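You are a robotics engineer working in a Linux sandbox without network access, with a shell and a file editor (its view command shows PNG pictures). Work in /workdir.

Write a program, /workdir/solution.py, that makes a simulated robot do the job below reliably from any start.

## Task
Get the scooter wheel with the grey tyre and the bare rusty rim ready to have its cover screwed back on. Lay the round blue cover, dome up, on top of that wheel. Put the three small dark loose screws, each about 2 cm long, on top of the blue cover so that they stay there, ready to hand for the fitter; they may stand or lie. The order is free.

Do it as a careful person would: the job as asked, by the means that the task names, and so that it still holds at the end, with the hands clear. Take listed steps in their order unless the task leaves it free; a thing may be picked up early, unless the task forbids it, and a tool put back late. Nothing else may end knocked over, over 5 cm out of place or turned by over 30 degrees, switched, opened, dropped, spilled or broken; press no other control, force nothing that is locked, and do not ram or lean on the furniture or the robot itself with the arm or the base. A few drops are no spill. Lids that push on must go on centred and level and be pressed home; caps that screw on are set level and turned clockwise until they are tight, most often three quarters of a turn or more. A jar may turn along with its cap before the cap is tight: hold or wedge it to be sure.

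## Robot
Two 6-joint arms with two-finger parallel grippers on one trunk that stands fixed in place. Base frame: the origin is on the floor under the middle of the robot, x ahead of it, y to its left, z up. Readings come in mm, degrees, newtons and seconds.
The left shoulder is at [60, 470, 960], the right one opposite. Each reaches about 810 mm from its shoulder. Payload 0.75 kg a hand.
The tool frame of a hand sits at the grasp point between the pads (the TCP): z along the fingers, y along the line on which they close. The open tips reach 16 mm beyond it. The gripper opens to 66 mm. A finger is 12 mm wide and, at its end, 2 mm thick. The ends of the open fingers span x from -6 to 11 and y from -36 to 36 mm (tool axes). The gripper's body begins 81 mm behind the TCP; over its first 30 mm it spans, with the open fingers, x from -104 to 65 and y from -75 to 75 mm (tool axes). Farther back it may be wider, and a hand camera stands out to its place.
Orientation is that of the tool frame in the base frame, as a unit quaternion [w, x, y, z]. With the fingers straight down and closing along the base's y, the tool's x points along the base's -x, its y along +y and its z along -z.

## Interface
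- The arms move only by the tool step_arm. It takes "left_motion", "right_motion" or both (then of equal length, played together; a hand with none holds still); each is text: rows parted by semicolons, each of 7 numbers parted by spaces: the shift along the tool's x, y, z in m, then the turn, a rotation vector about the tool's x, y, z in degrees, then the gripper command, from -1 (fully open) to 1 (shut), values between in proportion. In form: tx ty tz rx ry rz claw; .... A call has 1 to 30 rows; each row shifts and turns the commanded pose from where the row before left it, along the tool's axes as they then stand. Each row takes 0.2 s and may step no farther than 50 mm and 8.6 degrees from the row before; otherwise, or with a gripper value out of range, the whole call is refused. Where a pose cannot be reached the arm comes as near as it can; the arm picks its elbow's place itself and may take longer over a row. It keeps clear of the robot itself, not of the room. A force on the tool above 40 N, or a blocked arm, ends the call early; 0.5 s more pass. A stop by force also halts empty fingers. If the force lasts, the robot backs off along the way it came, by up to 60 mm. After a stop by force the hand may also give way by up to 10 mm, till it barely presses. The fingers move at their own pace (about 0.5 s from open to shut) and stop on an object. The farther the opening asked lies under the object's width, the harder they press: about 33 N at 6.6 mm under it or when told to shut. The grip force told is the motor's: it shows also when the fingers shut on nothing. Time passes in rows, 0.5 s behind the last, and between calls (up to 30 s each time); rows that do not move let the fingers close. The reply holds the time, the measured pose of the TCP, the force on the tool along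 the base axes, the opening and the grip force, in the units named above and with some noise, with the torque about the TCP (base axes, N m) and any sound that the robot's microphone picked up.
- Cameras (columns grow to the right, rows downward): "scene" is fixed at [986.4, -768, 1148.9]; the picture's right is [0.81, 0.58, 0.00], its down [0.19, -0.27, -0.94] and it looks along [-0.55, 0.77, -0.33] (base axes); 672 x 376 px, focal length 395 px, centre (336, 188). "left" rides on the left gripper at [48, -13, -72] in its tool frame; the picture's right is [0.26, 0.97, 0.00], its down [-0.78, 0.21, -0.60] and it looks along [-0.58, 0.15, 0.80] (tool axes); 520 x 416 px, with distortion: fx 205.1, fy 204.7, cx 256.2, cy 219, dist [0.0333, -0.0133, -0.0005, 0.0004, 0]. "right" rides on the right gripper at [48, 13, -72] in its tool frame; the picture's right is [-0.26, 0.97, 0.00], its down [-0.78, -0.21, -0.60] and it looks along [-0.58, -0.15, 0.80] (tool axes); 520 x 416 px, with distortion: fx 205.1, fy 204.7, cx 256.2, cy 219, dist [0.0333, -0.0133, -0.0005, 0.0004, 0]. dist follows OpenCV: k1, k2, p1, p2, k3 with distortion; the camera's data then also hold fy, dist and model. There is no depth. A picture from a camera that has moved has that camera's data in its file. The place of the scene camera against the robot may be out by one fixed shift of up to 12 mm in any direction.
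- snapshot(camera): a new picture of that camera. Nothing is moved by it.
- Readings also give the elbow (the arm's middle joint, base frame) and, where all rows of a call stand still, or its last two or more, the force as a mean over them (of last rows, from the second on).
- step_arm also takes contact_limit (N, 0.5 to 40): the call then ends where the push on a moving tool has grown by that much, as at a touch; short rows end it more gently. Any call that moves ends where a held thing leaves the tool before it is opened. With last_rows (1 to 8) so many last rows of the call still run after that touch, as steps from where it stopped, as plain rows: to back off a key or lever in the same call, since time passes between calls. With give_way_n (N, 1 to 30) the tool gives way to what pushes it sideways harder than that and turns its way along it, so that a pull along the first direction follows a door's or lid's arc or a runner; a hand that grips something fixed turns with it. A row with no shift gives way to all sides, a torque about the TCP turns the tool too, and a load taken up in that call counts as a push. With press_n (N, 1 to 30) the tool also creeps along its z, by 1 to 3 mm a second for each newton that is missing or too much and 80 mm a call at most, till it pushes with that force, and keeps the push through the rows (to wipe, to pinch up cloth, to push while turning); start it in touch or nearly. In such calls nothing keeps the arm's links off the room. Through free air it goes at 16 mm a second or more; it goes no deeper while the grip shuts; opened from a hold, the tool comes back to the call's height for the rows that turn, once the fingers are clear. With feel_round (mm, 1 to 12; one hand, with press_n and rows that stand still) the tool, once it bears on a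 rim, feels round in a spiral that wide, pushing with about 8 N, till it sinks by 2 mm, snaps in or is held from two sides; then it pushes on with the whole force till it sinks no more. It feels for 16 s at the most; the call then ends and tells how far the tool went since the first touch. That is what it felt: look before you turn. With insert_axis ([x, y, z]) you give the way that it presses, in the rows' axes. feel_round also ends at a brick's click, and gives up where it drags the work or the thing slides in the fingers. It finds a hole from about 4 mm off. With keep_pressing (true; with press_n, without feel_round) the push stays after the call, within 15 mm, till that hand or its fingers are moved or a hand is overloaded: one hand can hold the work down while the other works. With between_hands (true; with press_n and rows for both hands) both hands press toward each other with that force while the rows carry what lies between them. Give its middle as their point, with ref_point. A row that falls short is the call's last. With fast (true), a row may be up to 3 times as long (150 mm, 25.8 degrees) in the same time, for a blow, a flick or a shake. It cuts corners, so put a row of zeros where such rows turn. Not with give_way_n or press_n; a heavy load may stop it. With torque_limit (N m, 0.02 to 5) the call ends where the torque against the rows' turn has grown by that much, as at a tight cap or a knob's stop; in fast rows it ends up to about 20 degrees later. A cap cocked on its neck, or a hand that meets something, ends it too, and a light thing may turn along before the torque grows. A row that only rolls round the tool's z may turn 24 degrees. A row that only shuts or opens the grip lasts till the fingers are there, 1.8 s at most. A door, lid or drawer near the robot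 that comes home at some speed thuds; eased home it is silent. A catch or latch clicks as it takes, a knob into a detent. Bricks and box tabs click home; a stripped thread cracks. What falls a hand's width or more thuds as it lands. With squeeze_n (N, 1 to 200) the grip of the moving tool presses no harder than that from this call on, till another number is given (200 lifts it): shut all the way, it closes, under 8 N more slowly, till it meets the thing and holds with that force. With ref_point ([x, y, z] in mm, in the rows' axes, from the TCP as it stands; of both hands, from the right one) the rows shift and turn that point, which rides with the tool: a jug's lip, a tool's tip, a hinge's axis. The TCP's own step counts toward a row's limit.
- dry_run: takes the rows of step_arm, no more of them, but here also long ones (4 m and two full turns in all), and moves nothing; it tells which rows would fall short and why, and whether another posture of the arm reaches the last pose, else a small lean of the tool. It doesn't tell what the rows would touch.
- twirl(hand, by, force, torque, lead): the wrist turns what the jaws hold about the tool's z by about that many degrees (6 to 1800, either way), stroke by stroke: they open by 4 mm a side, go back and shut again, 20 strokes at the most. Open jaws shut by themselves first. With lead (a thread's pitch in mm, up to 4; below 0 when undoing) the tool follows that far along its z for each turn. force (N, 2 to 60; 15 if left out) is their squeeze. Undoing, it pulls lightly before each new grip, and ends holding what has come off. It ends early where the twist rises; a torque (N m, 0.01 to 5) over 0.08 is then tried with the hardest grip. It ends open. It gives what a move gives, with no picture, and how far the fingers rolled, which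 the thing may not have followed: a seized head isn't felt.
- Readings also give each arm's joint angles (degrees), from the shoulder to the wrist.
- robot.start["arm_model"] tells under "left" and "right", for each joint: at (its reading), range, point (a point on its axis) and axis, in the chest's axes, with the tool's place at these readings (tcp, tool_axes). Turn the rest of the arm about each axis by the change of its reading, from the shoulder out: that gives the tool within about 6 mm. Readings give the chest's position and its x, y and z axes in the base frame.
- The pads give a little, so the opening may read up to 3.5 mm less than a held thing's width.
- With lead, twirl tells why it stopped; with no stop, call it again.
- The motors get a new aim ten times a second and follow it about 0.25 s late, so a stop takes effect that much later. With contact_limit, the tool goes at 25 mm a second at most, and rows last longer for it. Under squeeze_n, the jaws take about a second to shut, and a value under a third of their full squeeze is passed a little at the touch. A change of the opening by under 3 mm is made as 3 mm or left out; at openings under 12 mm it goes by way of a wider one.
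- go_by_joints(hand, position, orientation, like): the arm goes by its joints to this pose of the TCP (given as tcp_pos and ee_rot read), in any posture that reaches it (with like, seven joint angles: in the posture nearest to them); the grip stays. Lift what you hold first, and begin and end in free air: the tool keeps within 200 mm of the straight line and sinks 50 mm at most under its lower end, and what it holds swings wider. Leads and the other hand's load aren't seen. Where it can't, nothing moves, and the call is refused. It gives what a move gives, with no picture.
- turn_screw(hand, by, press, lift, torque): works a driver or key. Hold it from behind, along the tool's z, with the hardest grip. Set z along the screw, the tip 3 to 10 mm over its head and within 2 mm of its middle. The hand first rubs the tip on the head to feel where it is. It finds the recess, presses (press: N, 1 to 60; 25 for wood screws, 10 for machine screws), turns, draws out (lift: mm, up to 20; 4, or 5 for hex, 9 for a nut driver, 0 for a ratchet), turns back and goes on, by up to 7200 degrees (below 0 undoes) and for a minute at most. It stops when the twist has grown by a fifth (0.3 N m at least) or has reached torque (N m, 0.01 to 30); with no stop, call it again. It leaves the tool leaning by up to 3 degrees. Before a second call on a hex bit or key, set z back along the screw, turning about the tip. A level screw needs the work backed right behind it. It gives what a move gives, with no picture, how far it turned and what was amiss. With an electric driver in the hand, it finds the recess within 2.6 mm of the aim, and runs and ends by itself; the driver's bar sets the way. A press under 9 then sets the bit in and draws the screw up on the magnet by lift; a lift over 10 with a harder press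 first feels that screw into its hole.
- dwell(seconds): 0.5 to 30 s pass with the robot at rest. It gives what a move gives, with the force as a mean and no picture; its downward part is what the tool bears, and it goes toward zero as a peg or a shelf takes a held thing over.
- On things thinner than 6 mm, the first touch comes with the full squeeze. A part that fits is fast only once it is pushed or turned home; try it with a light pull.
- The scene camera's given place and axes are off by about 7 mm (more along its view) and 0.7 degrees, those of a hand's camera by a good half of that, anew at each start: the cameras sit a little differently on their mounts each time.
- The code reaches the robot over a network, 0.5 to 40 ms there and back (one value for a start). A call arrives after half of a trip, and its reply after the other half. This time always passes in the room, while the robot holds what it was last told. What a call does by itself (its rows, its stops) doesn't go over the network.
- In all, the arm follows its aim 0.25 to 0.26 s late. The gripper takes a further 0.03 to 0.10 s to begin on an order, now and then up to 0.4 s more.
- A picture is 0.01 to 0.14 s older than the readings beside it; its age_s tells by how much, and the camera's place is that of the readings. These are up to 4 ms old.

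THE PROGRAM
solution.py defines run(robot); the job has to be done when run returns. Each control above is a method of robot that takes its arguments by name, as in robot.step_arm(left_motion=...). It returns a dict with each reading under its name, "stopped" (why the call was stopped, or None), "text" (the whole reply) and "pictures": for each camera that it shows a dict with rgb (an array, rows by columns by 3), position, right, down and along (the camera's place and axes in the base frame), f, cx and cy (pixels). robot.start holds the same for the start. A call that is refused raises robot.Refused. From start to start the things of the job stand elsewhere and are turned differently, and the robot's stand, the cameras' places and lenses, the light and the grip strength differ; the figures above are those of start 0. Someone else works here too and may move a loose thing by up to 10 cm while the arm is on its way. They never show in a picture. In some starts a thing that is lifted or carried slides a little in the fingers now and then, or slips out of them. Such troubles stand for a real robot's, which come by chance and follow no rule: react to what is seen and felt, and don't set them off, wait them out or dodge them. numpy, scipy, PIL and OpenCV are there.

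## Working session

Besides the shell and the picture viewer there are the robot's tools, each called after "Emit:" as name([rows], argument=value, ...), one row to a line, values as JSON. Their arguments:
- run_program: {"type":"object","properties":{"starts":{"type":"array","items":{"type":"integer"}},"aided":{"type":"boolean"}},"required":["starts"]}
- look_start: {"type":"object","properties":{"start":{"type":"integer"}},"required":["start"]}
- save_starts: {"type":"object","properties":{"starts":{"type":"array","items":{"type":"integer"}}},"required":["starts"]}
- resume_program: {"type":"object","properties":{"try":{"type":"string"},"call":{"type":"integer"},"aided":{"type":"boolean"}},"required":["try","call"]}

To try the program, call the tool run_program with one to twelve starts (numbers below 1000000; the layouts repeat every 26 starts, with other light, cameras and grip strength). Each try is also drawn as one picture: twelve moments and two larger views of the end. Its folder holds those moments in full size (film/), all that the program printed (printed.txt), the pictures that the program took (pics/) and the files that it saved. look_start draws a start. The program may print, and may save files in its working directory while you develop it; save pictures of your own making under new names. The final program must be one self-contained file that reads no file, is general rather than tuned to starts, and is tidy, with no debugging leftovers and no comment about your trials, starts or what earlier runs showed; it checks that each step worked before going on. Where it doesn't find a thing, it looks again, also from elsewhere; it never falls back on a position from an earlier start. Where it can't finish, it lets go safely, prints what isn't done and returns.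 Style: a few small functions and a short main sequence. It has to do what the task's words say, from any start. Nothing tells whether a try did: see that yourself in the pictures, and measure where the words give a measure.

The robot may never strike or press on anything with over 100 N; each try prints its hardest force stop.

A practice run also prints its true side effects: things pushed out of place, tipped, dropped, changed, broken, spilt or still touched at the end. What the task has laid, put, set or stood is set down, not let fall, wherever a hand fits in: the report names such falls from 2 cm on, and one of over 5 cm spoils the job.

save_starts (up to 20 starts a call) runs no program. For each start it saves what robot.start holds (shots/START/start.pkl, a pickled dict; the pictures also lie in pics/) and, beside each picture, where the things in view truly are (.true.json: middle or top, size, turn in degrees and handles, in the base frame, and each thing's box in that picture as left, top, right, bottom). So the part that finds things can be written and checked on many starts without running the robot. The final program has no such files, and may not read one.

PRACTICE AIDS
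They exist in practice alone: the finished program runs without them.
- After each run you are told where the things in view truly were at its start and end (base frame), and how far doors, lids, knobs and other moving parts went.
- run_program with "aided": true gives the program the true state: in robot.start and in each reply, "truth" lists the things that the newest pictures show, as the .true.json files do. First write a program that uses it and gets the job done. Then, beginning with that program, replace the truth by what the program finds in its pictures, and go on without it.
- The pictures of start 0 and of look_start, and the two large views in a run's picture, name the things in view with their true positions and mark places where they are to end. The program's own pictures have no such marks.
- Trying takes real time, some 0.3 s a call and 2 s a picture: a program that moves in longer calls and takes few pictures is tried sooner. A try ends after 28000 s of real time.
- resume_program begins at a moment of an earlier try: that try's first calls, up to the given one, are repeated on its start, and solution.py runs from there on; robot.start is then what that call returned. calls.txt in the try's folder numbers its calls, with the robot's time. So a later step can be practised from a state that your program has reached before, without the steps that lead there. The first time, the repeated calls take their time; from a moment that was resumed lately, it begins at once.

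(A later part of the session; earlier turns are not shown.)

```bash
cd /workdir && cat src/a_motion.py src/b_vision.py
```

```text
"""Lay the blue cover on the scooter wheel, then put the three loose screws on the cover.

The left hand pinches the cover by its edge and tips it onto the rim while the right hand's camera
watches. The right hand then fetches the screws one by one and lays them on the dome, tip uphill.
Lengths are in mm and angles in degrees, in the base frame unless said otherwise.
"""

from contextlib import suppress
from copy import copy
from dataclasses import dataclass, replace
from functools import lru_cache
from itertools import product

import cv2
import numpy as np
from scipy.optimize import least_squares
from scipy.spatial import KDTree
from scipy.spatial.transform import Rotation

UP = np.array([0.0, 0.0, 1.0])
DOWNWARD = [0, 0, 90, 0, 60, 0]  # joint angles of a posture with the fingers down
SIDEWAYS = [0, 20, 130, -50, -60, 90]  # and of one with the fingers level, one over the other


class Trouble(Exception):
    """A step could not be done."""


def check(condition, trouble):
    if not condition:
        raise Trouble(trouble)


def unit(v):
    return v / np.linalg.norm(v, axis=-1, keepdims=True)


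def turn(vector):
    """Rotation matrix of a rotation vector in degrees."""
    return Rotation.from_rotvec(vector, degrees=True).as_matrix()


def turn_vector(matrix):
    return Rotation.from_matrix(matrix).as_rotvec(degrees=True)


def heading(yaw):
    return np.array([np.cos(np.radians(yaw)), np.sin(np.radians(yaw)), 0.0])


def yaw_of(v):
    return np.degrees(np.arctan2(v[1], v[0]))


def attitude(yaw, lean=0.0, roll=0.0):
    """Tool axes with the fingers leaning from straight down toward the heading yaw."""
    return turn([0, 0, yaw]) @ turn([0, -lean, 0]) @ np.diag([-1.0, 1.0, -1.0]) @ turn([0, 0, roll])


class Arm:
    """One arm: its kinematics, and moves that make up for the friction in its joints."""

    JOINTS = [0, 1, 3, 4, 5, 6]
    # Degrees by which each joint stands beyond its command when it rises and when it falls.
    LAG = np.array([[-0.12, 0.3, 0.0, -0.1, -0.15, -0.1], [0.14, 2.2, 0.6, 0.1, 0.3, 0.1]])

    def __init__(self, robot, side):
        self.robot, self.side, self.reply = robot, side, robot.start
        model, chest = robot.start["arm_model"][side], np.array(robot.start["chest position"])
        self.rest, limits, points, axes = (np.array(model[k])[self.JOINTS] for k in ("at", "range", "point", "axis"))
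        self.limits, self.points, self.axes = limits + [0.5, -0.5], points + chest, unit(axes)
        self.shoulder = self.points[1]
        self.tool = np.array(model["tcp"]) + chest, Rotation.from_matrix(np.transpose(model["tool_axes"])).as_matrix()
        self.lag, self.opening, self.aim = self.LAG.copy(), 66.0, self.rest - self.LAG.mean(0)
        self.offset = np.zeros(6)  # true joint angles less their readings

    def read(self, name):
        return np.array(self.reply[f"{self.side}_{name}"])

    def forward(self, q, offset=None):
        """Place and axes of the tool at the joint readings q, and their Jacobian."""
        angles = q - self.rest + (self.offset if offset is None else offset)
        R, t, axes, points = np.eye(3), np.zeros(3), [], []
        for axis, point, Q in zip(self.axes, self.points, turn(self.axes * angles[:, None])):
            axes.append(R @ axis)
            points.append(R @ point + t)
            t, R = t + R @ (point - Q @ point), R @ Q
        p = R @ self.tool[0] + t
        return p, R @ self.tool[1], np.vstack([np.radians(np.cross(axes, p - points)).T, np.transpose(axes)])

    def inverse(self, p, R, seed, offset=None):
        """Joint readings near seed for a pose, and whether they reach it."""
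        q = np.array(seed, float)
        for _ in range(60):
            here, axes, jacobian = self.forward(q, offset)
            miss = np.r_[p - here, turn_vector(R @ axes.T)]
            if np.abs(miss[:3]).max() < 0.02 and np.abs(miss[3:]).max() < 0.1:
                return q, True
            step = np.linalg.solve(jacobian.T @ jacobian + 0.003 * np.eye(6), jacobian.T @ miss)
            q = np.clip(q + step * min(1, 15 / (np.abs(step).max() + 1e-9)), *self.limits.T)
        return q, np.abs(miss[:3]).max() < 0.3 and np.abs(miss[3:]).max() < 1

    def solve(self, p, R, seed):
        q, reached = self.inverse(p, R, seed)
        check(reached, f"the {self.side} hand cannot reach {p.round()}")
        return q

    def reaches(self, p, R, elbow=32):
        """Whether a pose is in reach, with the wrist well bent and the elbow by that many degrees."""
        q, reached = self.inverse(p, R, DOWNWARD)
        return reached and q[2] > elbow and q[4] > 15 and abs(q[3]) < 95

    def joints(self):
        axes = Rotation.from_quat(np.roll(self.read("ee_rot"), -1)).as_matrix()
        return self.inverse(self.read("tcp_pos"), axes, self.read("joint angles")[self.JOINTS], 0)[0]

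    def pose(self):
        return self.forward(self.joints())[:2]

    def arrive(self, reply, aim):
        self.reply = reply
        self.aim = self.joints() if reply["stopped"] else aim
        check(not reply["stopped"], reply["stopped"])

    def send(self, aims):
        """Command the joint angles, one set a row, in halves where a step is too long."""
        aims, rows, at = list(aims), [], self.aim
        while aims:
            (was, axes, _), (p, R, _) = self.forward(at, 0), self.forward(aims[0], 0)
            shift, swing = axes.T @ (p - was), turn_vector(axes.T @ R)
            if np.linalg.norm(shift) > 48 or np.linalg.norm(swing) > 8.3:
                aims.insert(0, (at + aims[0]) / 2)
                continue
            rows.append(" ".join(f"{v:.6f}" for v in (*shift / 1000, *swing, 1 - self.opening / 33)))
            at = aims.pop(0)
            if len(rows) == 30 or not aims:
                self.arrive(self.robot.step_arm(**{self.side + "_motion": ";".join(rows)}), at)
                rows = []

    def follow(self, poses, learn=True):
        """Lead the tool through closely spaced poses, each joint commanded ahead by its lag."""
        q = turned = self.joints()
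        lag, way, aims = q - self.aim, np.full(6, -1), []
        for p, R in poses:
            q = self.solve(p, R, q) if len(aims) == len(poses) - 1 else self.inverse(p, R, q)[0]
            moving = np.abs(q - turned) > 0.06
            way, turned = np.where(moving, q < turned, way), np.where(moving, q, turned)
            lag = np.where(way >= 0, self.lag[way, range(6)], lag)
            aims.append(q - lag)
        self.send(aims + aims[-1:])
        now = self.joints()
        for j in np.flatnonzero((way >= 0) & learn):
            nominal = self.LAG[way[j], j]
            self.lag[way[j], j] = np.clip(lag[j] + 0.6 * (now[j] - q[j]), nominal - 1.5, nominal + 1.5)

    def move(self, p, R=None, pace=20.0, learn=True):
        """Straight move, by at most pace mm a row."""
        here, axes = self.pose()
        swing = np.zeros(3) if R is None else turn_vector(axes.T @ R)
        count = int(np.ceil(max(np.linalg.norm(p - here) / pace, np.linalg.norm(swing) / min(4, pace / 3), 1)))
        shares = np.arange(1, count + 1) / count
        shares = np.r_[shares[:-1], 1 - 0.4 / count, 1 - 0.1 / count, 1] if count > 1 else shares
        self.follow([(here + s * (p - here), axes @ turn(s * swing)) for s in shares], learn)

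    def settle(self, p, R, within=1.0, pace=20.0):
        """Move, and correct until the tool is within that many mm."""
        for _ in range(8):
            self.move(p, R, pace)
            if np.linalg.norm(self.pose()[0] - p) < within:
                break

    def nudge(self, shift, rows):
        """Shift the command itself evenly, so that joints which are under way go on without a jerk."""
        p, R, _ = self.forward(self.aim)
        step = self.solve(p + shift, R, self.aim) - self.aim
        self.send([self.aim + step * min(1, k / rows) for k in range(1, rows + 2)])

    def sink(self, p, R):
        """Come down the last few mm to p, without turning back."""
        self.move(p + UP, R, pace=2, learn=False)
        for _ in range(4):
            if self.pose()[0][2] < p[2] + 1:
                break
            self.nudge(np.clip(p - self.pose()[0], -3, 3) * [0.5, 0.5, 1], 2)

    def touch_down(self, p, R, depth=36):
        """Come down to p and on until something holds the tool up, then take the load off again."""
        self.move(p, R, pace=3, learn=False)
        lag, free, steps = self.joints() - self.aim, self.read("contact_force")[2], []
        for _ in range(0, depth, 3):
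            height = self.pose()[0][2]
            self.nudge(-3 * UP, 3)
            steps.append(height - self.pose()[0][2])
            stalled = len(steps) > 2 and steps[-1] < 0.7 and sum(steps[-2:]) < 2
            pressed = steps[-1] < 2 and self.read("contact_force")[2] > free + 6
            if stalled or pressed:
                return self.send([(self.aim + self.joints() - lag) / 2, self.joints() - lag])
        raise Trouble(f"the {self.side} hand feels nothing under it")

    def jump(self, p, R, seed):
        """Go through free air by the joints, into the posture nearest to seed."""
        aim = self.solve(p, R, seed) - self.lag.mean(0)
        p, R, _ = self.forward(aim, 0)
        self.arrive(self.robot.go_by_joints(hand=self.side, position=p.tolist(), like=np.insert(aim, 2, 0).tolist(),
                                            orientation=np.roll(Rotation.from_matrix(R).as_quat(), 1).tolist()), aim)

    def grip(self, opening, rows=4):
        """Set the fingers to an opening in mm."""
        self.opening = opening
        self.send([self.aim] * rows)

    def holds(self):
        return self.opening == 0 and 2 < self.read("finger_gap") < 25

    def withdraw(self, shift, pace=20.0):
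        """Move away by a shift; where that fails, a little more toward the shoulder."""
        goal = self.pose()[0] + shift
        for inward in (0, 10, 25):
            with suppress(Trouble):
                return self.move(goal + inward * unit(self.shoulder - goal), pace=pace)

    def rise(self, height):
        self.withdraw(max(height - self.pose()[0][2], 0) * UP)

    def let_go(self):
        """Set down whatever the fingers hold, open them and draw them back."""
        p, R = self.pose()
        if self.holds():
            with suppress(Trouble):
                self.touch_down(p - 4 * UP, R, 200)
        with suppress(Trouble):
            self.grip(max(self.opening, 30))
        self.withdraw(-50 * R[:, 2], pace=8)

    def park(self):
        self.rise(self.shoulder[2] + 20)
        self.jump(self.shoulder + [300, 0, 120], attitude(0), DOWNWARD)


class View:
    """A picture with the place and axes of its camera."""

    def __init__(self, picture):
        self.rgb = picture["rgb"].astype(np.float32)
        self.origin = np.array(picture["position"], float)
        self.axes = Rotation.from_matrix(np.transpose([picture[k] for k in ("right", "down", "along")])).as_matrix()
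        self.focal = np.array([picture["f"], picture.get("fy", picture["f"])])
        self.centre = np.array([picture["cx"], picture["cy"]])
        self.dist = np.array(picture.get("dist", np.zeros(5)), float)

    def project(self, points):
        """Pixels of points; far outside the picture for those behind the camera."""
        v = (points - self.origin) @ self.axes
        n = v[..., :2] / np.maximum(v[..., 2:], 1e-3)
        r2 = np.minimum((n ** 2).sum(-1, keepdims=True), 3)
        return np.clip(n * (1 + self.dist[0] * r2 + self.dist[1] * r2 ** 2) * self.focal + self.centre, -1e4, 1e4)

    def rays(self, pixels):
        bent = n = (pixels - self.centre) / self.focal
        for _ in range(5):
            r2 = (n ** 2).sum(-1, keepdims=True)
            n = bent / (1 + self.dist[0] * r2 + self.dist[1] * r2 ** 2)
        return unit(np.concatenate([n, np.ones_like(r2)], -1) @ self.axes.T)

    def blanked(self, outlines):
        """The view with NaN for what lies within these convex outlines."""
        hidden, view = np.zeros(self.rgb.shape[:2], np.uint8), copy(self)
        for pixels in filter(len, outlines):
            cv2.fillConvexPoly(hidden, cv2.convexHull(pixels.round().astype(np.int32)), 1)
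        view.rgb = np.where(cv2.dilate(hidden, np.ones((5, 5)))[..., None] > 0, np.float32(np.nan), self.rgb)
        return view


def sample(image, pixels):
    """Values of an image at a grid of pixels; NaN outside it."""
    return cv2.remap(image, pixels.astype(np.float32), None, cv2.INTER_LINEAR, borderValue=(np.nan,) * 3)


def level_grid(middle, half, pitch):
    """Level square of points round a middle."""
    steps = np.arange(-round(half / pitch), round(half / pitch) + 1) * pitch
    return middle + np.stack([*np.meshgrid(steps, steps), np.zeros((len(steps),) * 2)], -1)


def blueness(rgb):
    return np.clip((rgb[..., 2] - rgb[..., 0]) / 150, 0, 1)


def rustiness(rgb):
    return np.clip(4 * (rgb[..., 0] - rgb[..., 2]) / (rgb[..., 0] + rgb[..., 2] + 40), -1, 1)


@dataclass
class Disc:
    """A round thing, seen by its outline: shade is greater inside the outline than outside."""

    name: str
    radius: float
    shade: object
    centre: np.ndarray = None
    normal: np.ndarray = None
    support: float = 0.0

    def outline(self, count=120):
        a = unit(np.cross([0, 1, 0], self.normal))
        angles = np.linspace(0, 2 * np.pi, count, endpoint=False)[:, None]
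        return self.centre + self.radius * (np.cos(angles) * a + np.sin(angles) * np.cross(self.normal, a))

    def tilt(self):
        return np.degrees(np.arccos(self.normal[2]))


def search_disc(view, disc):
    """The level place in front of the robot where a picture is most like the disc."""
    shade, best = disc.shade(view.rgb), (-np.inf, None)
    r = np.linalg.norm(level_grid(0, disc.radius + 36, 6), axis=-1) - disc.radius
    inside, outside = (r < -4) & (r > -30), (r > 4) & (r < 36)
    kernel = inside / inside.sum() - outside / outside.sum()
    for z in range(720, 960, 12):
        grid = level_grid([550, 0, z], 750, 6)
        score = cv2.filter2D(np.nan_to_num(sample(shade, view.project(grid))), -1, kernel)
        best = max(best, (score.max(), grid.reshape(-1, 3)[score.argmax()]), key=lambda b: b[0])
    return replace(disc, centre=best[1], normal=UP)


def trace_outline(view, disc, reach):
    """Where the shade falls off within reach mm of the disc's outline: numbers of its points, pixels and normals."""
    points = disc.outline()
    pixels = view.project(points)
    along = unit(np.roll(pixels, -1, 0) - np.roll(pixels, 1, 0) + 1e-9)
    out = along[:, ::-1] * [1, -1] * np.sign((view.origin - disc.centre) @ disc.normal) * -1
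    half = np.clip(reach * view.focal[0] / np.linalg.norm(points - view.origin, axis=1), 2.5, 40)[:, None]
    steps = np.arange(-42, 42.1, 0.5)
    profile = sample(disc.shade(view.rgb), pixels[:, None] + steps[:, None] * out[:, None])
    fall = np.nan_to_num(np.roll(profile, 3, 1) - np.roll(profile, -3, 1)) * (np.abs(steps) <= half)
    near_peak = np.abs(steps - steps[fall.argmax(1), None]) < 2.6
    weight = np.maximum(fall - 0.6 * fall.max(1, keepdims=True), 0) * near_peak
    good = np.flatnonzero(fall.max(1) > 0.22)
    shift = (weight[good] @ steps / weight[good].sum(1))[:, None]
    return good, pixels[good] + shift * out[good], out[good]


def outline_misses(view, disc, trace):
    numbers, pixels, normals = trace
    return ((view.project(disc.outline()[numbers]) - pixels) * normals).sum(1)


def fit_disc(view, disc, reach=25.0, play=5.0):
    """Fit a disc to a picture, starting reach mm and play degrees off at most."""
    def shifted(x):
        return replace(disc, centre=disc.centre + x[:3], normal=turn([x[3], x[4], 0]) @ disc.normal)

    x = np.zeros(5)
    for share in (1, 0.6, 0.3, 0.15, 0.1):
        trace = trace_outline(view, shifted(x), reach * share)
        x = least_squares(lambda x: np.r_[outline_misses(view, shifted(x), trace), x[:3] / (2 * reach), x[3:] / play],
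                          x, loss="cauchy", f_scale=max(0.5, 3 * share)).x
    misses = outline_misses(view, shifted(x), trace)
    return replace(shifted(x), support=np.sum(np.abs(misses) < 1.0) / len(disc.outline()))


COVER = Disc("cover", 133.5, blueness)
RIM = Disc("wheel", 138.0, rustiness)
```

```bash
cd /workdir && cat src/e_screws.py src/f_fetch.py
```

```text
WHEEL_HEIGHT = 90.0  # of the rim over the bench
PROFILE = [0, 45, 75, 80, 133], [18, 15, 11, 7, 0]  # of the laid cover: radii, and its heights there over the rim
# The ways in which a screw can rest: the height of its head, and the direction from head to tip.
STANDING = [(17.0, -UP)]
ANY_WAY = STANDING + [(6.0, unit(heading(yaw) - 0.2 * UP)) for yaw in range(0, 360, 15)]
# Rows of places to look for screws from: first and last x, y and height from the rim's middle, and the hand's heading.
STRIPS = [(-190, 130, -300, 60, 10), (-150, 100, -280, -35, 55), (-190, 130, -410, 60, 10), (-190, 130, -210, 60, 10)]


@dataclass
class Screw:
    head: np.ndarray
    height: float
    axis: np.ndarray
    likeness: float

    def stands(self):
        return self.height > 10

    def ends(self):
        return np.array([self.head, self.head + 15 * self.axis])


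def screw_outline(origin, heads, axis):
    """Outlines of screws as seen from origin: points, outward normals, and which of the points show."""
    sight = unit(heads - origin)[:, None]
    side = unit(np.cross(sight, axis) + 1e-9)
    along, cos = np.cross(side, sight), np.abs(sight @ axis)[..., None]
    sin = np.sqrt(1.000001 - cos ** 2)
    depth, length = np.hypot(6 * cos, 2.6 * sin), 17 * sin + 2.7 * cos
    angle, place = np.radians(np.arange(10, 360, 20))[:, None], np.repeat(np.linspace(5, 16, 5), 2)[:, None]
    edge, x, y = np.tile([1, -1], 5)[:, None] * side, np.sin(angle) * side, np.cos(angle) * along
    points = np.concatenate([6 * x + depth * y, place * axis + 2.7 * edge, 17 * axis + 2.7 * cos * along], 1)
    shown = np.concatenate([(np.cos(angle) < 0.85) | (length < depth), place * sin > depth, length > depth + 1], 1)
    return heads[:, None] + points, np.concatenate([unit(depth * x + 6 * y), edge, along], 1), shown[..., 0]


@lru_cache(maxsize=1)
def screw_cues(view):
    """The direction of the edges in a view, as a doubled angle so that their sign plays no part, and its redness."""
    light = np.log(view.rgb + 8)
    y, x = np.gradient(cv2.GaussianBlur(light.mean(-1), (0, 0), 0.6))
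    edges = np.dstack([x * x - y * y, 2 * x * y]) / (x * x + y * y + 0.001)[..., None]
    return cv2.GaussianBlur(edges, (0, 0), 0.8), cv2.GaussianBlur(light[..., 0] - light[..., 1], (0, 0), 1)


def screw_likeness(view, heads, axis):
    """For each place of a screw's head, how well its outline shows, redder within; NaN where the view doesn't tell."""
    (edges, redness), places, likeness = screw_cues(view), heads.reshape(-1, 3), np.full(heads.shape[:-1], np.nan)
    visible = np.isfinite(sample(redness, view.project(heads.reshape(len(heads), -1, 3)))).ravel()
    in_view = np.flatnonzero(visible & (np.linalg.norm(places - view.origin, axis=1) < 270))
    for first in range(0, len(in_view), 5000):
        some = in_view[first:first + 5000]
        points, normals, shown = screw_outline(view.origin, places[some], axis)
        on = view.project(points)
        out = view.project(points + normals) - on
        x, y = np.moveaxis(unit(out + 1e-9), -1, 0)
        shape = (sample(edges, on) * np.dstack([x * x - y * y, 2 * x * y])).sum(-1)
        each = 0.6 * shape + 0.4 * np.tanh((sample(redness, on - 1.2 * out) - sample(redness, on + 2.5 * out)) / 0.03)
        seen = shown & np.isfinite(each)
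        mean = np.where(seen, each, 0).sum(1) / np.maximum(seen.sum(1), 1)
        likeness.flat[some] = np.where(seen.sum(1) > 0.7 * shown.sum(1), mean, np.nan)
    return likeness


def find_screws(views, rim, postures):
    """Likely screws on the bench beside the wheel, the likeliest first."""
    grid = level_grid(rim.centre + [0, -300, -WHEEL_HEIGHT], 240, 1.5)
    total, seen = np.zeros((2, len(postures), *grid.shape[:2]), np.float32)
    for view, (k, (height, axis)) in product(views, enumerate(postures)):
        likeness = screw_likeness(view, grid + height * UP, axis)
        total[k] += cv2.dilate(np.nan_to_num(likeness), np.ones((3, 3))) * np.isfinite(likeness)
        seen[k] += np.isfinite(likeness)
    maps = total / np.maximum(seen + 0.3, 2)
    best, screws = cv2.blur(maps.max(0), (2, 2)) * (np.linalg.norm((grid - rim.centre)[..., :2], axis=-1) > 202), []
    while best.max() > 0.38 and len(screws) < 8:
        at = np.unravel_index(best.argmax(), best.shape)
        height, axis = postures[maps[:, at[0], at[1]].argmax()]
        screws.append(Screw(grid[at] + height * UP, height, axis, best[at]))
        best[np.linalg.norm(grid - grid[at], axis=-1) < 20] = 0
    return screws


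def pinpoint(view, screw, reach):
    """The screw where it best fits a close view, at its height and up to reach mm from where it was thought to be."""
    for half, pitch, swing in ((reach, 0.8, 12), (0.9, 0.3, 5)):
        heads, fits = level_grid(screw.head, half, pitch), []
        for axis in [turn(k * swing * UP) @ screw.axis for k in ((0,) if screw.stands() else (0, -1, 1))]:
            likeness = np.nan_to_num(screw_likeness(view, heads, axis))
            fits.append(Screw(heads.reshape(-1, 3)[likeness.argmax()], screw.height, axis, likeness.max()))
        screw = max(fits, key=lambda fit: fit.likeness)
    return screw


def without_tyre(view, rim):
    """The view with the wheel blanked out, whose tread is full of small dark shapes."""
    points = np.vstack([replace(rim, radius=radius, centre=rim.centre + height * UP).outline()
                        for radius, height in ((214, -45), (205, -15), (180, 4))])
    return view.blanked([view.project(points[(points - view.origin) @ view.axes[:, 2] > 20])])


def sweep(right, rim, first, last, y, height, yaw):
    """Views of a strip of the bench beside the wheel, from a row of places about the rim's middle."""
    views, right.opening = [], 66
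    for x in np.linspace(first, last, 8):
        p = rim.centre + [x, y, height]
        R = next((R for R in (attitude(yaw, lean) for lean in range(0, 40, 5)) if right.reaches(p, R, 52)), None)
        if R is not None:
            if not views:
                right.move(p + (100 - height) * UP, R)
            right.move(p, R)
            views.append(without_tyre(right.look(), rim))
    right.rise(rim.centre[2] + 60)
    return views


def loose_screws(right, rim, tried):
    """Screws on the bench, the likeliest and least tried first; the search is widened while none is beyond doubt."""
    def worth(screw):
        return screw.likeness - 0.06 * sum(np.linalg.norm(screw.head - head) < 25 for head, _ in tried)

    views = []
    for strip in STRIPS:
        note("sweep", right, rim)
        views += sweep(right, rim, *strip)
        note("swept", right, rim)
        for postures in (STANDING, ANY_WAY):
            screws = find_screws(views, rim, postures)
            screws = sorted((screw for screw in screws if worth(screw) > 0.38), key=worth, reverse=True)
            log("loose", [(int(100 * s.likeness), "S" if s.stands() else "L", true_distance(s.head)) for s in screws[:4]])
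            if screws and worth(screws[0]) > 0.52:
                return screws
    return screws


def on_cover(cover, points):
    """The points of the laid cover's surface over or under these."""
    radius = np.linalg.norm((points - cover.centre)[..., :2], axis=-1)
    return points * [1, 1, 0] + (cover.centre[2] + np.interp(radius, *PROFILE))[..., None] * UP


def inspect_cover(right, cover):
    """Maps of where the cover is dark and where dull, from two sides, and the points of its slots and screws."""
    yaw, maps, taken = yaw_of(cover.centre - right.shoulder), [], []
    grid = on_cover(cover, level_grid(cover.centre, 126, 0.7))
    radius = np.linalg.norm((grid - cover.centre)[..., :2], axis=-1)
    for swing in (-20, 20):
        right.jump(cover.centre + 130 * UP - 105 * heading(yaw + swing), attitude(yaw + swing, 28), DOWNWARD)
        right.grip(66)
        view = right.look()
        red, _, blue = np.moveaxis(np.nan_to_num(sample(view.rgb, view.project(grid)), nan=255), -1, 0)
        dark = cv2.morphologyEx(np.log(blue + 8), cv2.MORPH_BLACKHAT, np.ones((25, 25))) > 0.6
        maps.append(np.uint8([dark, (blue - red < 0.3 * (blue + red + 20)) & (blue < 170)]) * (radius < 120))
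        taken.append(grid[dark & (radius < 58)])
    return maps, np.vstack(taken)


def count_screws(maps, bare):
    """How many screws make up the dull patches that the cover didn't have when it was bare."""
    counts = []
    for (_, dull), before in zip(maps, bare):
        new = cv2.morphologyEx(dull & ~cv2.dilate(before.max(0), np.ones((17, 17))), cv2.MORPH_OPEN, np.ones((3, 3)))
        areas = np.bincount(cv2.connectedComponents(cv2.dilate(new, np.ones((5, 5))))[1][new > 0])
        counts.append(int(np.ceil(areas[areas > 60] / 310).sum()))
        log("on cover", areas[1:])
    return max(counts)


# Points on the half-open fingers, and on the gripper's body and camera, in the tool frame.
FINGERS = np.array([[x * (5 + 0.19 * back), y * (17 + 0.47 * back), 16 - back]
                    for back, x, y in product(range(0, 98, 6), (-1, 1), (-1, 1))])
BODY = np.array([*product((-104, -60, -20, 65), range(-75, 76, 25), (-81, -111)), *product([65], (-10, 13, 36), [-58])])


def tyre_room(points, rim):
    """How far the nearest of some points is from the tyre, whose foot is drawn in."""
    radius, height = np.linalg.norm((points - rim.centre)[:, :2], axis=1), points[:, 2] - rim.centre[2] + WHEEL_HEIGHT
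    return np.maximum(radius - np.interp(height, [0, 25], [200, 217]), height - 96).min()


def clearance(p, R, rim, others):
    """Room between the gripper and the tyre, the bench, the robot's own beam and other screws."""
    points = p + np.vstack([FINGERS, BODY]) @ R.T
    bench = points[len(FINGERS):, 2].min() - rim.centre[2] + WHEEL_HEIGHT
    screws = [np.linalg.norm(points - end, axis=1).min() - 8 for other in others for end in other.ends()]
    return min(tyre_room(points, rim), bench, points[:, 0].min() - 215, *screws)


def astride(screw, R, over):
    """Where the TCP is with the screw between the fingers, and their tips that far over the ground."""
    along = (screw.height - over + 4.9 * R[2, 0]) / -R[2, 2]
    return screw.head + (along - 16) * R[:, 2] + 7 * abs(screw.axis @ R[:, 1]) * screw.axis * [1, 1, 0]


def first_in_reach(right, options, shifts):
    """The best of some scored poses that is in reach even when it is shifted, or else when it is shifted a little."""
    for share, (_, p, R) in product((1, 0.15), sorted(options, key=lambda option: -option[0])):
        if all(right.reaches(p + share * shift, R) for shift in shifts):
            return p, R
    raise Trouble("a screw or its place is out of reach")


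def best_by_screw(right, screw, options):
    """The best of some scored tool axes with which the hand can come down by a screw."""
    ahead = heading(yaw_of(screw.head - right.shoulder))
    poses = [(score, astride(screw, R, 0), R) for score, R in options]
    return first_in_reach(right, poses, (-20 * UP, 25 * ahead, -20 * ahead, 145 * UP + 20 * ahead))[1]


def choose_grasp(right, screw, rim, others, failed):
    """Tool axes with room round a screw and the fingers square to it, upright if may be and unlike failed ones."""
    natural, options = yaw_of(screw.head - right.shoulder), []
    for lean, swing in product(range(0, 49, 4), range(-120, 121, 10)):
        R = attitude(natural + swing, lean)
        room = min(clearance(astride(screw, R, 0), R, rim, others), 14)
        askew = np.interp(np.degrees(np.arcsin(abs(screw.axis @ R[:, 1]))), [0, 20, 45, 55], [0, 2, 8, 60])
        alike = sum(np.linalg.norm(turn_vector(R.T @ axes)) < 18 for axes in failed)
        cost = abs(swing) / 20 + abs(lean - 6) / 4 + askew + 5 * alike - 2 * screw.axis @ heading(natural + swing)
        options.append((2 * room - cost, R))
    return best_by_screw(right, screw, options)


def hover(right, screw, R, rim):
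    """Come close to a screw, looking for it again on the way; returns it as last seen."""
    right.opening = 30 + 8 * (screw.axis @ R[:, 1]) ** 2
    right.move(screw.head * [1, 1, 0] + (rim.centre[2] + 80) * UP, R)
    for over, reach in ((95, 16), (45, 12)):
        right.move(astride(screw, R, over), R)
        screw = pinpoint(right.look(), screw, reach)
        log("  hover", over, screw.likeness, truth=screw.head)
        check(screw.likeness > 0.53, "the screw is not where it was seen")
    return screw


def rake(right, screw, rim):
    """Draw a screw away from the tyre with the fingertips, which come in aslant over it."""
    inward = yaw_of(rim.centre - screw.head)
    R = best_by_screw(right, screw, [(lean - abs(swing) / 2, attitude(inward + swing, lean))
                                     for lean, swing in product((28, 36, 44), range(-70, 71, 10))])
    screw, ahead = hover(right, screw, R, rim), heading(yaw_of(R[:, 2]))
    behind = replace(screw, head=screw.head + 6 * screw.axis * [1, 1, 0] + 22 * ahead, axis=-UP)
    while tyre_room(astride(behind, R, 6) + FINGERS * [1, 0.4, 1] @ R.T, rim) < -1:
        behind.head = behind.head - ahead
    right.grip(7, 2)
    right.settle(astride(behind, R, 24), R, 2, pace=6)
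    right.touch_down(astride(behind, R, 6), R)
    log("  rake", round(yaw_of(ahead) - inward), round(np.degrees(np.arccos(-R[2, 2]))), (right.pose()[0] + R @ [4.9, 0, 16] - screw.head - 6 * screw.axis) @ np.transpose([ahead, np.cross(UP, ahead), UP]), truth=screw.head)
    right.move(right.pose()[0] - 55 * ahead - 3 * UP, R, pace=4, learn=False)
    log("  raked", right.pose()[0][2] + (R @ [4.9, 0, 16])[2] - screw.head[2], truth=screw.head)


def feel_bench(right, screw, R):
    """Come down astride a screw till the fingers feel the bench; returns the screw at that level."""
    right.move(astride(screw, R, 24), R, pace=6)
    right.touch_down(astride(screw, R, 11), R)
    p, axes = right.pose()
    higher = (p + finger_edges(right.opening, 0) @ axes.T)[..., 2].min() + screw.height - screw.head[2]
    log("  bench", higher, truth=screw.head)
    check(higher < 9, "something is in the way of the fingers")
    ray = screw.head - p - axes @ right.lens
    return replace(screw, head=screw.head + ray * higher / ray[2])


def pick_screw(right, screw, R):
    """Bring the fingers round a screw by sight and take it; returns its two ends in the tool frame."""
    for reach in (14, 6, 5, 5, 5, 5):
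        screw = pinpoint(right.look(), screw, reach)
        grasp = astride(screw, R, 8 if screw.stands() else 0.5)
        log("  align", screw.likeness, (grasp - right.pose()[0]) @ R, truth=screw.head)
        check(screw.likeness > 0.42, "the screw is not between the fingers")
        if np.all(np.abs((grasp - right.pose()[0]) @ R) < [2.2, 3.5, 2.5]):
            break
        right.settle(grasp + 7 * UP, R, 1.5, pace=6)
        right.sink(grasp, R)
    ends = (screw.ends() - right.pose()[0]) @ R * [1, 0, 1]
    right.grip(0, 6)
    log("  grip", right.read("finger_gap"), round(np.degrees(np.arcsin(screw.axis @ R[:, 1]))), truth=screw.head)
    right.move(right.pose()[0] - 25 * R[:, 2], R, pace=6)
    check(right.holds(), "the fingers missed the screw")
    check(right.read("finger_gap") < 13, "the screw is held end to end")
    return ends


def choose_place(right, ends, cover, taken):
    """Tool pose that lays the held screw on a clear part of the dome, its tip uphill so that it cannot roll down."""
    natural, options, taken = yaw_of(cover.centre - right.shoulder), [], KDTree(taken)
    spots = on_cover(cover, level_grid(cover.centre, 45, 3).reshape(-1, 3))
    for lean, swing in product(range(0, 49, 8), range(-100, 101, 10)):
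        R = attitude(natural + swing, lean)
        head, tip = ends @ R.T
        ahead = heading(yaw_of(tip - head))
        room = np.minimum(taken.query(spots - 7 * ahead)[0], taken.query(spots + 8 * ahead)[0] + 4)
        aside = np.linalg.norm((spots + 32 * ahead - cover.centre)[:, :2], axis=1)
        stretch = np.linalg.norm(spots - 212 * R[:, 2] + 25 * UP - right.shoulder, axis=1)
        scores = np.minimum(room, 19) - 0.35 * aside - np.interp(stretch, [560, 588, 600], [0, 3, 40])
        p = spots[scores.argmax()] - (head + tip) / 2 * [1, 1, 0] - min(head[2] - 6, tip[2] - 3) * UP
        options.append((scores.max() - abs(head[2] - tip[2] - 5) - abs(swing) / 25, p, R))
    return first_in_reach(right, options, (-5 * UP, 50 * UP))


def set_screw(right, p, R):
    """Carry the held screw to that pose, lower it until the cover bears it, and let go."""
    right.rise(p[2] + 45)
    midway = (right.pose()[0] + p + 45 * UP) / 2
    out = midway - right.shoulder
    right.move(midway, attitude(yaw_of(out), np.interp(np.linalg.norm(out), [520, 660], [15, 40])))
    for above in (45, 22):
        right.move(p + above * UP, R)
        check(right.holds(), "the screw has slipped out")
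    right.touch_down(p + 9 * UP, R)
    log("  down", right.pose()[0] - p, right.read("finger_gap"), p, round(yaw_of(R[:, 2] - R[:, 0])), round(np.degrees(np.arccos(-R[2, 2]))), right.joints()[3:], truth=p)
    right.grip(max(right.read("finger_gap") + 4, 13.5), 3)
    right.grip(right.opening + 6.5, 3)
    right.withdraw(25 * UP, pace=5)
    log("  left", truth=p)


def fetch_screw(right, loose, rim, tried):
    """Take the first of the loose screws and return its ends, or only rake it out if the tyre is in the way."""
    screw, others = loose[0], [other for other in loose[1:] if other.likeness > 0.5]
    failed = [axes for head, axes in tried if np.linalg.norm(head - screw.head) < 25]
    R = choose_grasp(right, screw, rim, others, failed)
    tried.append((screw.head, R))
    log(" grasp", round(yaw_of(-R[:, 0])), round(np.degrees(np.arccos(-R[2, 2]))), clearance(astride(screw, R, 0), R, rim, others))
    if tyre_room(astride(screw, R, 0) + FINGERS @ R.T, rim) < 6 and len(failed) % 3 < 2:
        rake(right, screw, rim)
        raise Trouble("the screw has to be taken from its new place")
    return pick_screw(right, feel_bench(right, hover(right, screw, R, rim), R), R)


def bring_screws(right, rim, cover):
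    """Bring screws from the bench until three are seen on the cover."""
    bare, taken = inspect_cover(right, cover)
    tried, brought, count = [], 0, 0
    for _ in range(12):
        try:
            if min(brought, count) >= 3 or not (loose := loose_screws(right, rim, tried)):
                break
            ends = fetch_screw(right, loose, rim, tried)
            set_screw(right, *choose_place(right, ends, cover, taken))
            brought += 1
        except Trouble as trouble:
            log("TROUBLE", trouble)
            right.let_go()
        right.rise(rim.centre[2] + 80)
        maps, taken = inspect_cover(right, cover)
        count = count_screws(maps, bare)
    check(count >= 3, f"only {count} of the three screws are seen on the cover")


def run(robot):
    left, right = Hand(robot, "left"), Hand(robot, "right")
    undone = "the cover is not on the wheel, nor are the screws on the cover"
    try:
        rim = survey_wheel(right)
        cover = cover_wheel(left, right, rim)
        undone = "the screws are not all on the cover"
        bring_screws(right, rim, cover)
    except (Trouble, robot.Refused) as trouble:
        print(f"Not done: {undone} ({trouble}).")
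    for hand in (left, right):
        with suppress(Trouble, robot.Refused):
            if hand.holds():
                hand.let_go()
            hand.park()
```

```bash
cd /workdir && cat src/c_hand.py src/d_cover.py
```

```text
def finger_edges(gap, length):
    """The outlines of both fingers in the tool frame, from the tips back by length: finger, corner, point."""
    tip = np.array([[4.87, gap / 2 + 2.6, 16], [4.87, gap / 2, 16], [-4.6, gap / 2, 16]])
    finger = np.vstack([tip[0] + length * np.array([0.19, 0.47, -1]), tip, tip[2] + length * np.array([-0.17, 0, -1])])
    return np.array([finger * [1, -1, 1], finger])


class Hand(Arm):
    """An arm with its camera, which it sets right by what it sees."""

    def __init__(self, robot, side):
        super().__init__(robot, side)
        p, R = self.pose()
        view = View(robot.start["pictures"][side])
        self.given_lens, self.lens_axes = (view.origin - p) @ R, R.T @ view.axes
        self.lens = self.given_lens

    def snapshot(self):
        view = View(self.robot.snapshot(camera=self.side)["pictures"][self.side])
        R = view.axes @ self.lens_axes.T
        view.joints = self.inverse(view.origin - R @ self.given_lens, R, self.joints(), 0)[0]
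        view.gap = float(self.read("finger_gap"))
        return view

    def placed(self, view, offset=None):
        """The view with its camera where it truly was."""
        p, R, _ = self.forward(view.joints, offset)
        view = copy(view)
        view.origin, view.axes = p + R @ self.lens, R @ self.lens_axes
        return view

    def in_tool(self, view):
        view = copy(view)
        view.origin, view.axes = self.lens, self.lens_axes
        return view

    def cleared(self, view):
        """The placed view with the hand's own fingers blanked out."""
        return self.placed(view).blanked(self.in_tool(view).project(finger_edges(view.gap, 55)))

    def look(self):
        return self.cleared(self.snapshot())

    def find_lens(self, views):
        """Find the camera's place on its mount from where the open fingertips show."""
        corners, view = finger_edges(views[0].gap, 18), self.in_tool(views[0])
        first, step = corners[:, [0, 2, 3]], (corners[:, [1, 3, 4]] - corners[:, [0, 2, 3]])
        points = (first + np.linspace(0.12, 0.88, 10)[:, None, None, None] * step).reshape(10, -1, 3)
        along = (unit(step) * [[[1]], [[-1]]]).reshape(-1, 3)
        grey = cv2.GaussianBlur(np.sqrt(np.mean([v.rgb for v in views], (0, 3))) / 4, (0, 0), 1)

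        def contrast(shifts, width):
            moved = points - shifts.reshape(-1, 1, 1, 3)
            pixels = view.project(moved)
            out = width * unit(view.project(moved + along) - pixels)[..., ::-1] * [1, -1]
            outside, inside = (sample(grey, (pixels + s * out).reshape(len(moved), -1, 2)) for s in (1, -1))
            return np.tanh(np.nan_to_num(outside - inside)).mean(1)

        shifts = np.stack(np.meshgrid(*[np.arange(-14, 14.1, 1.4)] * 3), -1).reshape(-1, 3)
        best = shifts[contrast(shifts, 3).argmax()]
        for scale in (0.15, 0.03):
            best = (best + scale * shifts)[contrast(best + scale * shifts, 1.2).argmax()]
        self.lens = self.lens + best

    def calibrate(self, sightings):
        """Find the joints' offsets from views of one level disc, each with the disc as fitted to it."""
        views, discs = zip(*sightings)
        traces = [trace_outline(view, disc, 3) for view, disc in sightings]
        x = np.r_[self.offset, np.mean([disc.centre for disc in discs], 0)]

        def misses(x):
            disc = replace(discs[0], centre=x[6:], normal=UP)
            return [outline_misses(self.placed(view, x[:6]), disc, trace) for view, trace in zip(views, traces)]

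        for scale in (5, 1, 0.5):
            x = least_squares(lambda x: np.concatenate([*misses(x), x[:6] * [20, 20, 20, 0.5, 0.5, 0.5]]), x,
                              loss="soft_l1", f_scale=scale).x
            disc = replace(discs[0], centre=x[6:], normal=UP)
            traces = [trace_outline(self.placed(view, x[:6]), disc, 3) for view in views]
        fitting = min(np.sum(np.abs(miss) < 1.5) for miss in misses(x))
        return x[:6], replace(disc, support=fitting / len(disc.outline()))


PINCH = 106.0  # distance of the grasp point from the cover's middle


def locate(view, disc, least=0.45):
    """The disc where it fits a picture best, be it at its last place or another; None if it isn't seen."""
    starts = [search_disc(view, disc)] + ([] if disc.centre is None else [disc])
    fits = [(start, fit_disc(view, start)) for start in starts]
    good = [fit for start, fit in fits if fit.support >= least and np.linalg.norm(fit.centre - start.centre) < 80]
    return max(good, key=lambda fit: fit.support, default=None)


def scene_view(robot):
    return View(robot.snapshot(camera="scene")["pictures"]["scene"])


def find(hand, disc):
    """Look for a disc with the scene camera, and failing that with the hand's from several places."""
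    found = locate(scene_view(hand.robot), disc, 0.6)
    for yaw in np.sign(hand.shoulder[1]) * np.array([-45, -25, 0]):
        if not found:
            hand.jump(hand.shoulder + 400 * heading(yaw) + 130 * UP, attitude(yaw, 15), DOWNWARD)
            found = locate(hand.look(), disc)
    check(found, f"the {disc.name} is nowhere to be seen")
    return found


def survey(hand, disc, poses):
    """Look at a level disc from these poses about it, and set the hand right by it."""
    for _ in range(3):
        views = []
        for shift, R in poses:
            hand.move(disc.centre + shift, R)
            views.append(hand.snapshot())
        if hand.lens is hand.given_lens:
            hand.find_lens(views)
        sightings = [(view, fit) for view in map(hand.cleared, views) if (fit := locate(view, disc, 0.35))]
        if len(sightings) > 1:
            offset, found = hand.calibrate(sightings)
            log(hand.side, hand.lens - hand.given_lens, offset, found.centre, found.support, [int(100 * f.support) for _, f in sightings])
            if found.support > 0.35:
                hand.offset = offset
                return found
        disc = sightings[-1][1] if sightings else find(hand, disc)
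    raise Trouble(f"the {disc.name} cannot be made out from close by")


def level(yaw, dip=0.0):
    """Tool axes with one finger over the other, pointing dip degrees below the heading yaw."""
    return attitude(yaw, 90 - dip, -90)


def dip_of(R):
    return np.degrees(np.arcsin(-R[2, 2]))


def wheel_poses(right, rim):
    """Poses about the rim's middle from which the right hand sees the whole wheel."""
    yaw = yaw_of(rim.centre - right.shoulder)
    return [(up * UP - back * heading(yaw), attitude(yaw, lean))
            for up, back, lean in ((230, 200, 20), (140, 100, 32), (190, 140, 30))]


def survey_wheel(right):
    """Find the wheel's rim, and leave the right hand looking at it."""
    rim = find(right, RIM)
    poses = wheel_poses(right, rim)
    right.jump(rim.centre + poses[0][0], poses[0][1], DOWNWARD)
    return survey(right, rim, poses)


def watch_cover(right, rim, cover):
    """The cover over the wheel as the right hand sees it, from a second place if need be; None if it doesn't."""
    for shift, R in wheel_poses(right, rim)[::2]:
        if found := locate(right.look(), cover):
            return found
        right.move(rim.centre + shift, R)
    return None


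def take_cover(left, rim):
    """Pinch the cover by its overhanging edge and lift it."""
    first = find(left, COVER)
    seen = locate(scene_view(left.robot), first)

    def check_unmoved():
        now = seen and locate(scene_view(left.robot), seen)
        check(not now or np.linalg.norm(now.centre - seen.centre) < 15, "the cover has been moved")

    poses = [([-90, 40, 180], attitude(-22, 5)), ([-130, 90, 180], attitude(-35, 20))]
    left.opening = 66
    left.jump(first.centre + poses[0][0], poses[0][1], DOWNWARD)
    cover = survey(left, first, poses)
    check(cover.centre[2] > rim.centre[2] + 40, "the cover lies too low for the hand to get under its edge")
    ahead, R = heading(-47), level(-47, -6)
    left.move(cover.centre - 190 * ahead + 180 * UP)
    left.jump(cover.centre - 190 * ahead + 140 * UP, level(-47), SIDEWAYS)
    cover = survey(left, cover, [(140 * UP - 190 * ahead, level(-47, 10)), (90 * UP - 230 * ahead, level(-47)),
                                 (50 * UP - 175 * ahead, R)])
    left.move(cover.centre - 170 * ahead, R)
    check_unmoved()
    left.settle(cover.centre - PINCH * ahead + 3 * UP, R, 1.5, pace=10)
    check_unmoved()
    left.grip(12)
    left.grip(0, 6)
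    log("gap", left.read("finger_gap"), truth="wheel cover")
    check(left.holds(), "the fingers missed the cover")
    left.move(left.pose()[0] + 45 * UP, pace=8, learn=False)
    log("lifted", left.read("finger_gap"), truth="wheel cover")


def lower_cover(left, right, rim, yaw):
    """Bring the held cover down aslant till its far edge rests on the rim; returns where it then is."""
    ahead = heading(yaw)
    left.move((rim.centre - PINCH * ahead) * [1, 1, 0] + left.pose()[0][2] * UP, level(yaw, -6), pace=12)
    held = watch_cover(right, rim, replace(COVER, centre=left.pose()[0] + PINCH * ahead, normal=UP))
    log("carried", left.read("finger_gap"), held and held.support, truth="wheel cover")
    for above in (38, 18, 3):
        check(held and left.holds(), "the cover is not in the hand")
        p, R = left.pose()
        slant = turn(max(18, held.tilt() - dip_of(R) + 7) * np.cross(UP, ahead))
        goal = replace(held, normal=slant @ UP,
                       centre=rim.centre + above * UP + (COVER.radius + 4) * ahead - COVER.radius * slant @ ahead)
        swing = turn(np.degrees(np.cross(held.normal, goal.normal)))
        left.settle(goal.centre + swing @ (p - held.centre), swing @ R, 1 + above / 10, pace=10)
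        held = watch_cover(right, rim, goal)
        log("held", held and held.centre - goal.centre, held and round(held.tilt(), 1), left.read("finger_gap"), truth="wheel cover")
    check(held and left.holds(), "the cover is not in the hand")
    return held


def ease_off(left, held, rim, yaw):
    """Open and dip the fingers so that the cover's near edge slides down the lower one onto the rim."""
    (p, R), ahead, depth = left.pose(), heading(yaw), COVER.radius - PINCH
    edge = held.centre - COVER.radius * unit(ahead - held.normal * (ahead @ held.normal))
    shift = rim.centre - (COVER.radius - 4) * ahead + 37 * UP - edge
    dip, rest = dip_of(R), p - depth * R[:, 2]
    for share in (0.15, 0.35, 0.6, 1):
        R, left.opening = level(yaw, dip + share * (43 - dip)), min(66, 4 + 110 * share)
        left.move(rest + share * shift + depth * R[:, 2] - left.opening / 2 * R[:, 1], R, pace=6)
    for _ in range(4):
        left.move(left.pose()[0] - 16 * ahead, R, pace=4)


def cover_wheel(left, right, rim):
    """Lay the cover on the wheel, and see that it lies level in the middle."""
    yaw = yaw_of(rim.centre - left.shoulder) + 18
    for _ in range(4):
        try:
            if not left.holds():
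                take_cover(left, rim)
            ease_off(left, lower_cover(left, right, rim, yaw), rim, yaw)
        except Trouble as trouble:
            log("TROUBLE", trouble, truth="wheel cover")
            if left.holds():
                left.rise(rim.centre[2] + 120)
                continue
            left.let_go()
        left.park()
        laid = watch_cover(right, rim, replace(COVER, centre=rim.centre, normal=UP))
        log("laid", laid and laid.centre - rim.centre, laid and laid.tilt(), laid and laid.support, truth="wheel cover")
        if laid and np.linalg.norm(laid.centre - rim.centre) < 20 and laid.tilt() < 6:
            return replace(laid, centre=np.r_[laid.centre[:2], rim.centre[2]], normal=UP)
    raise Trouble("the cover does not lie on the wheel")
```

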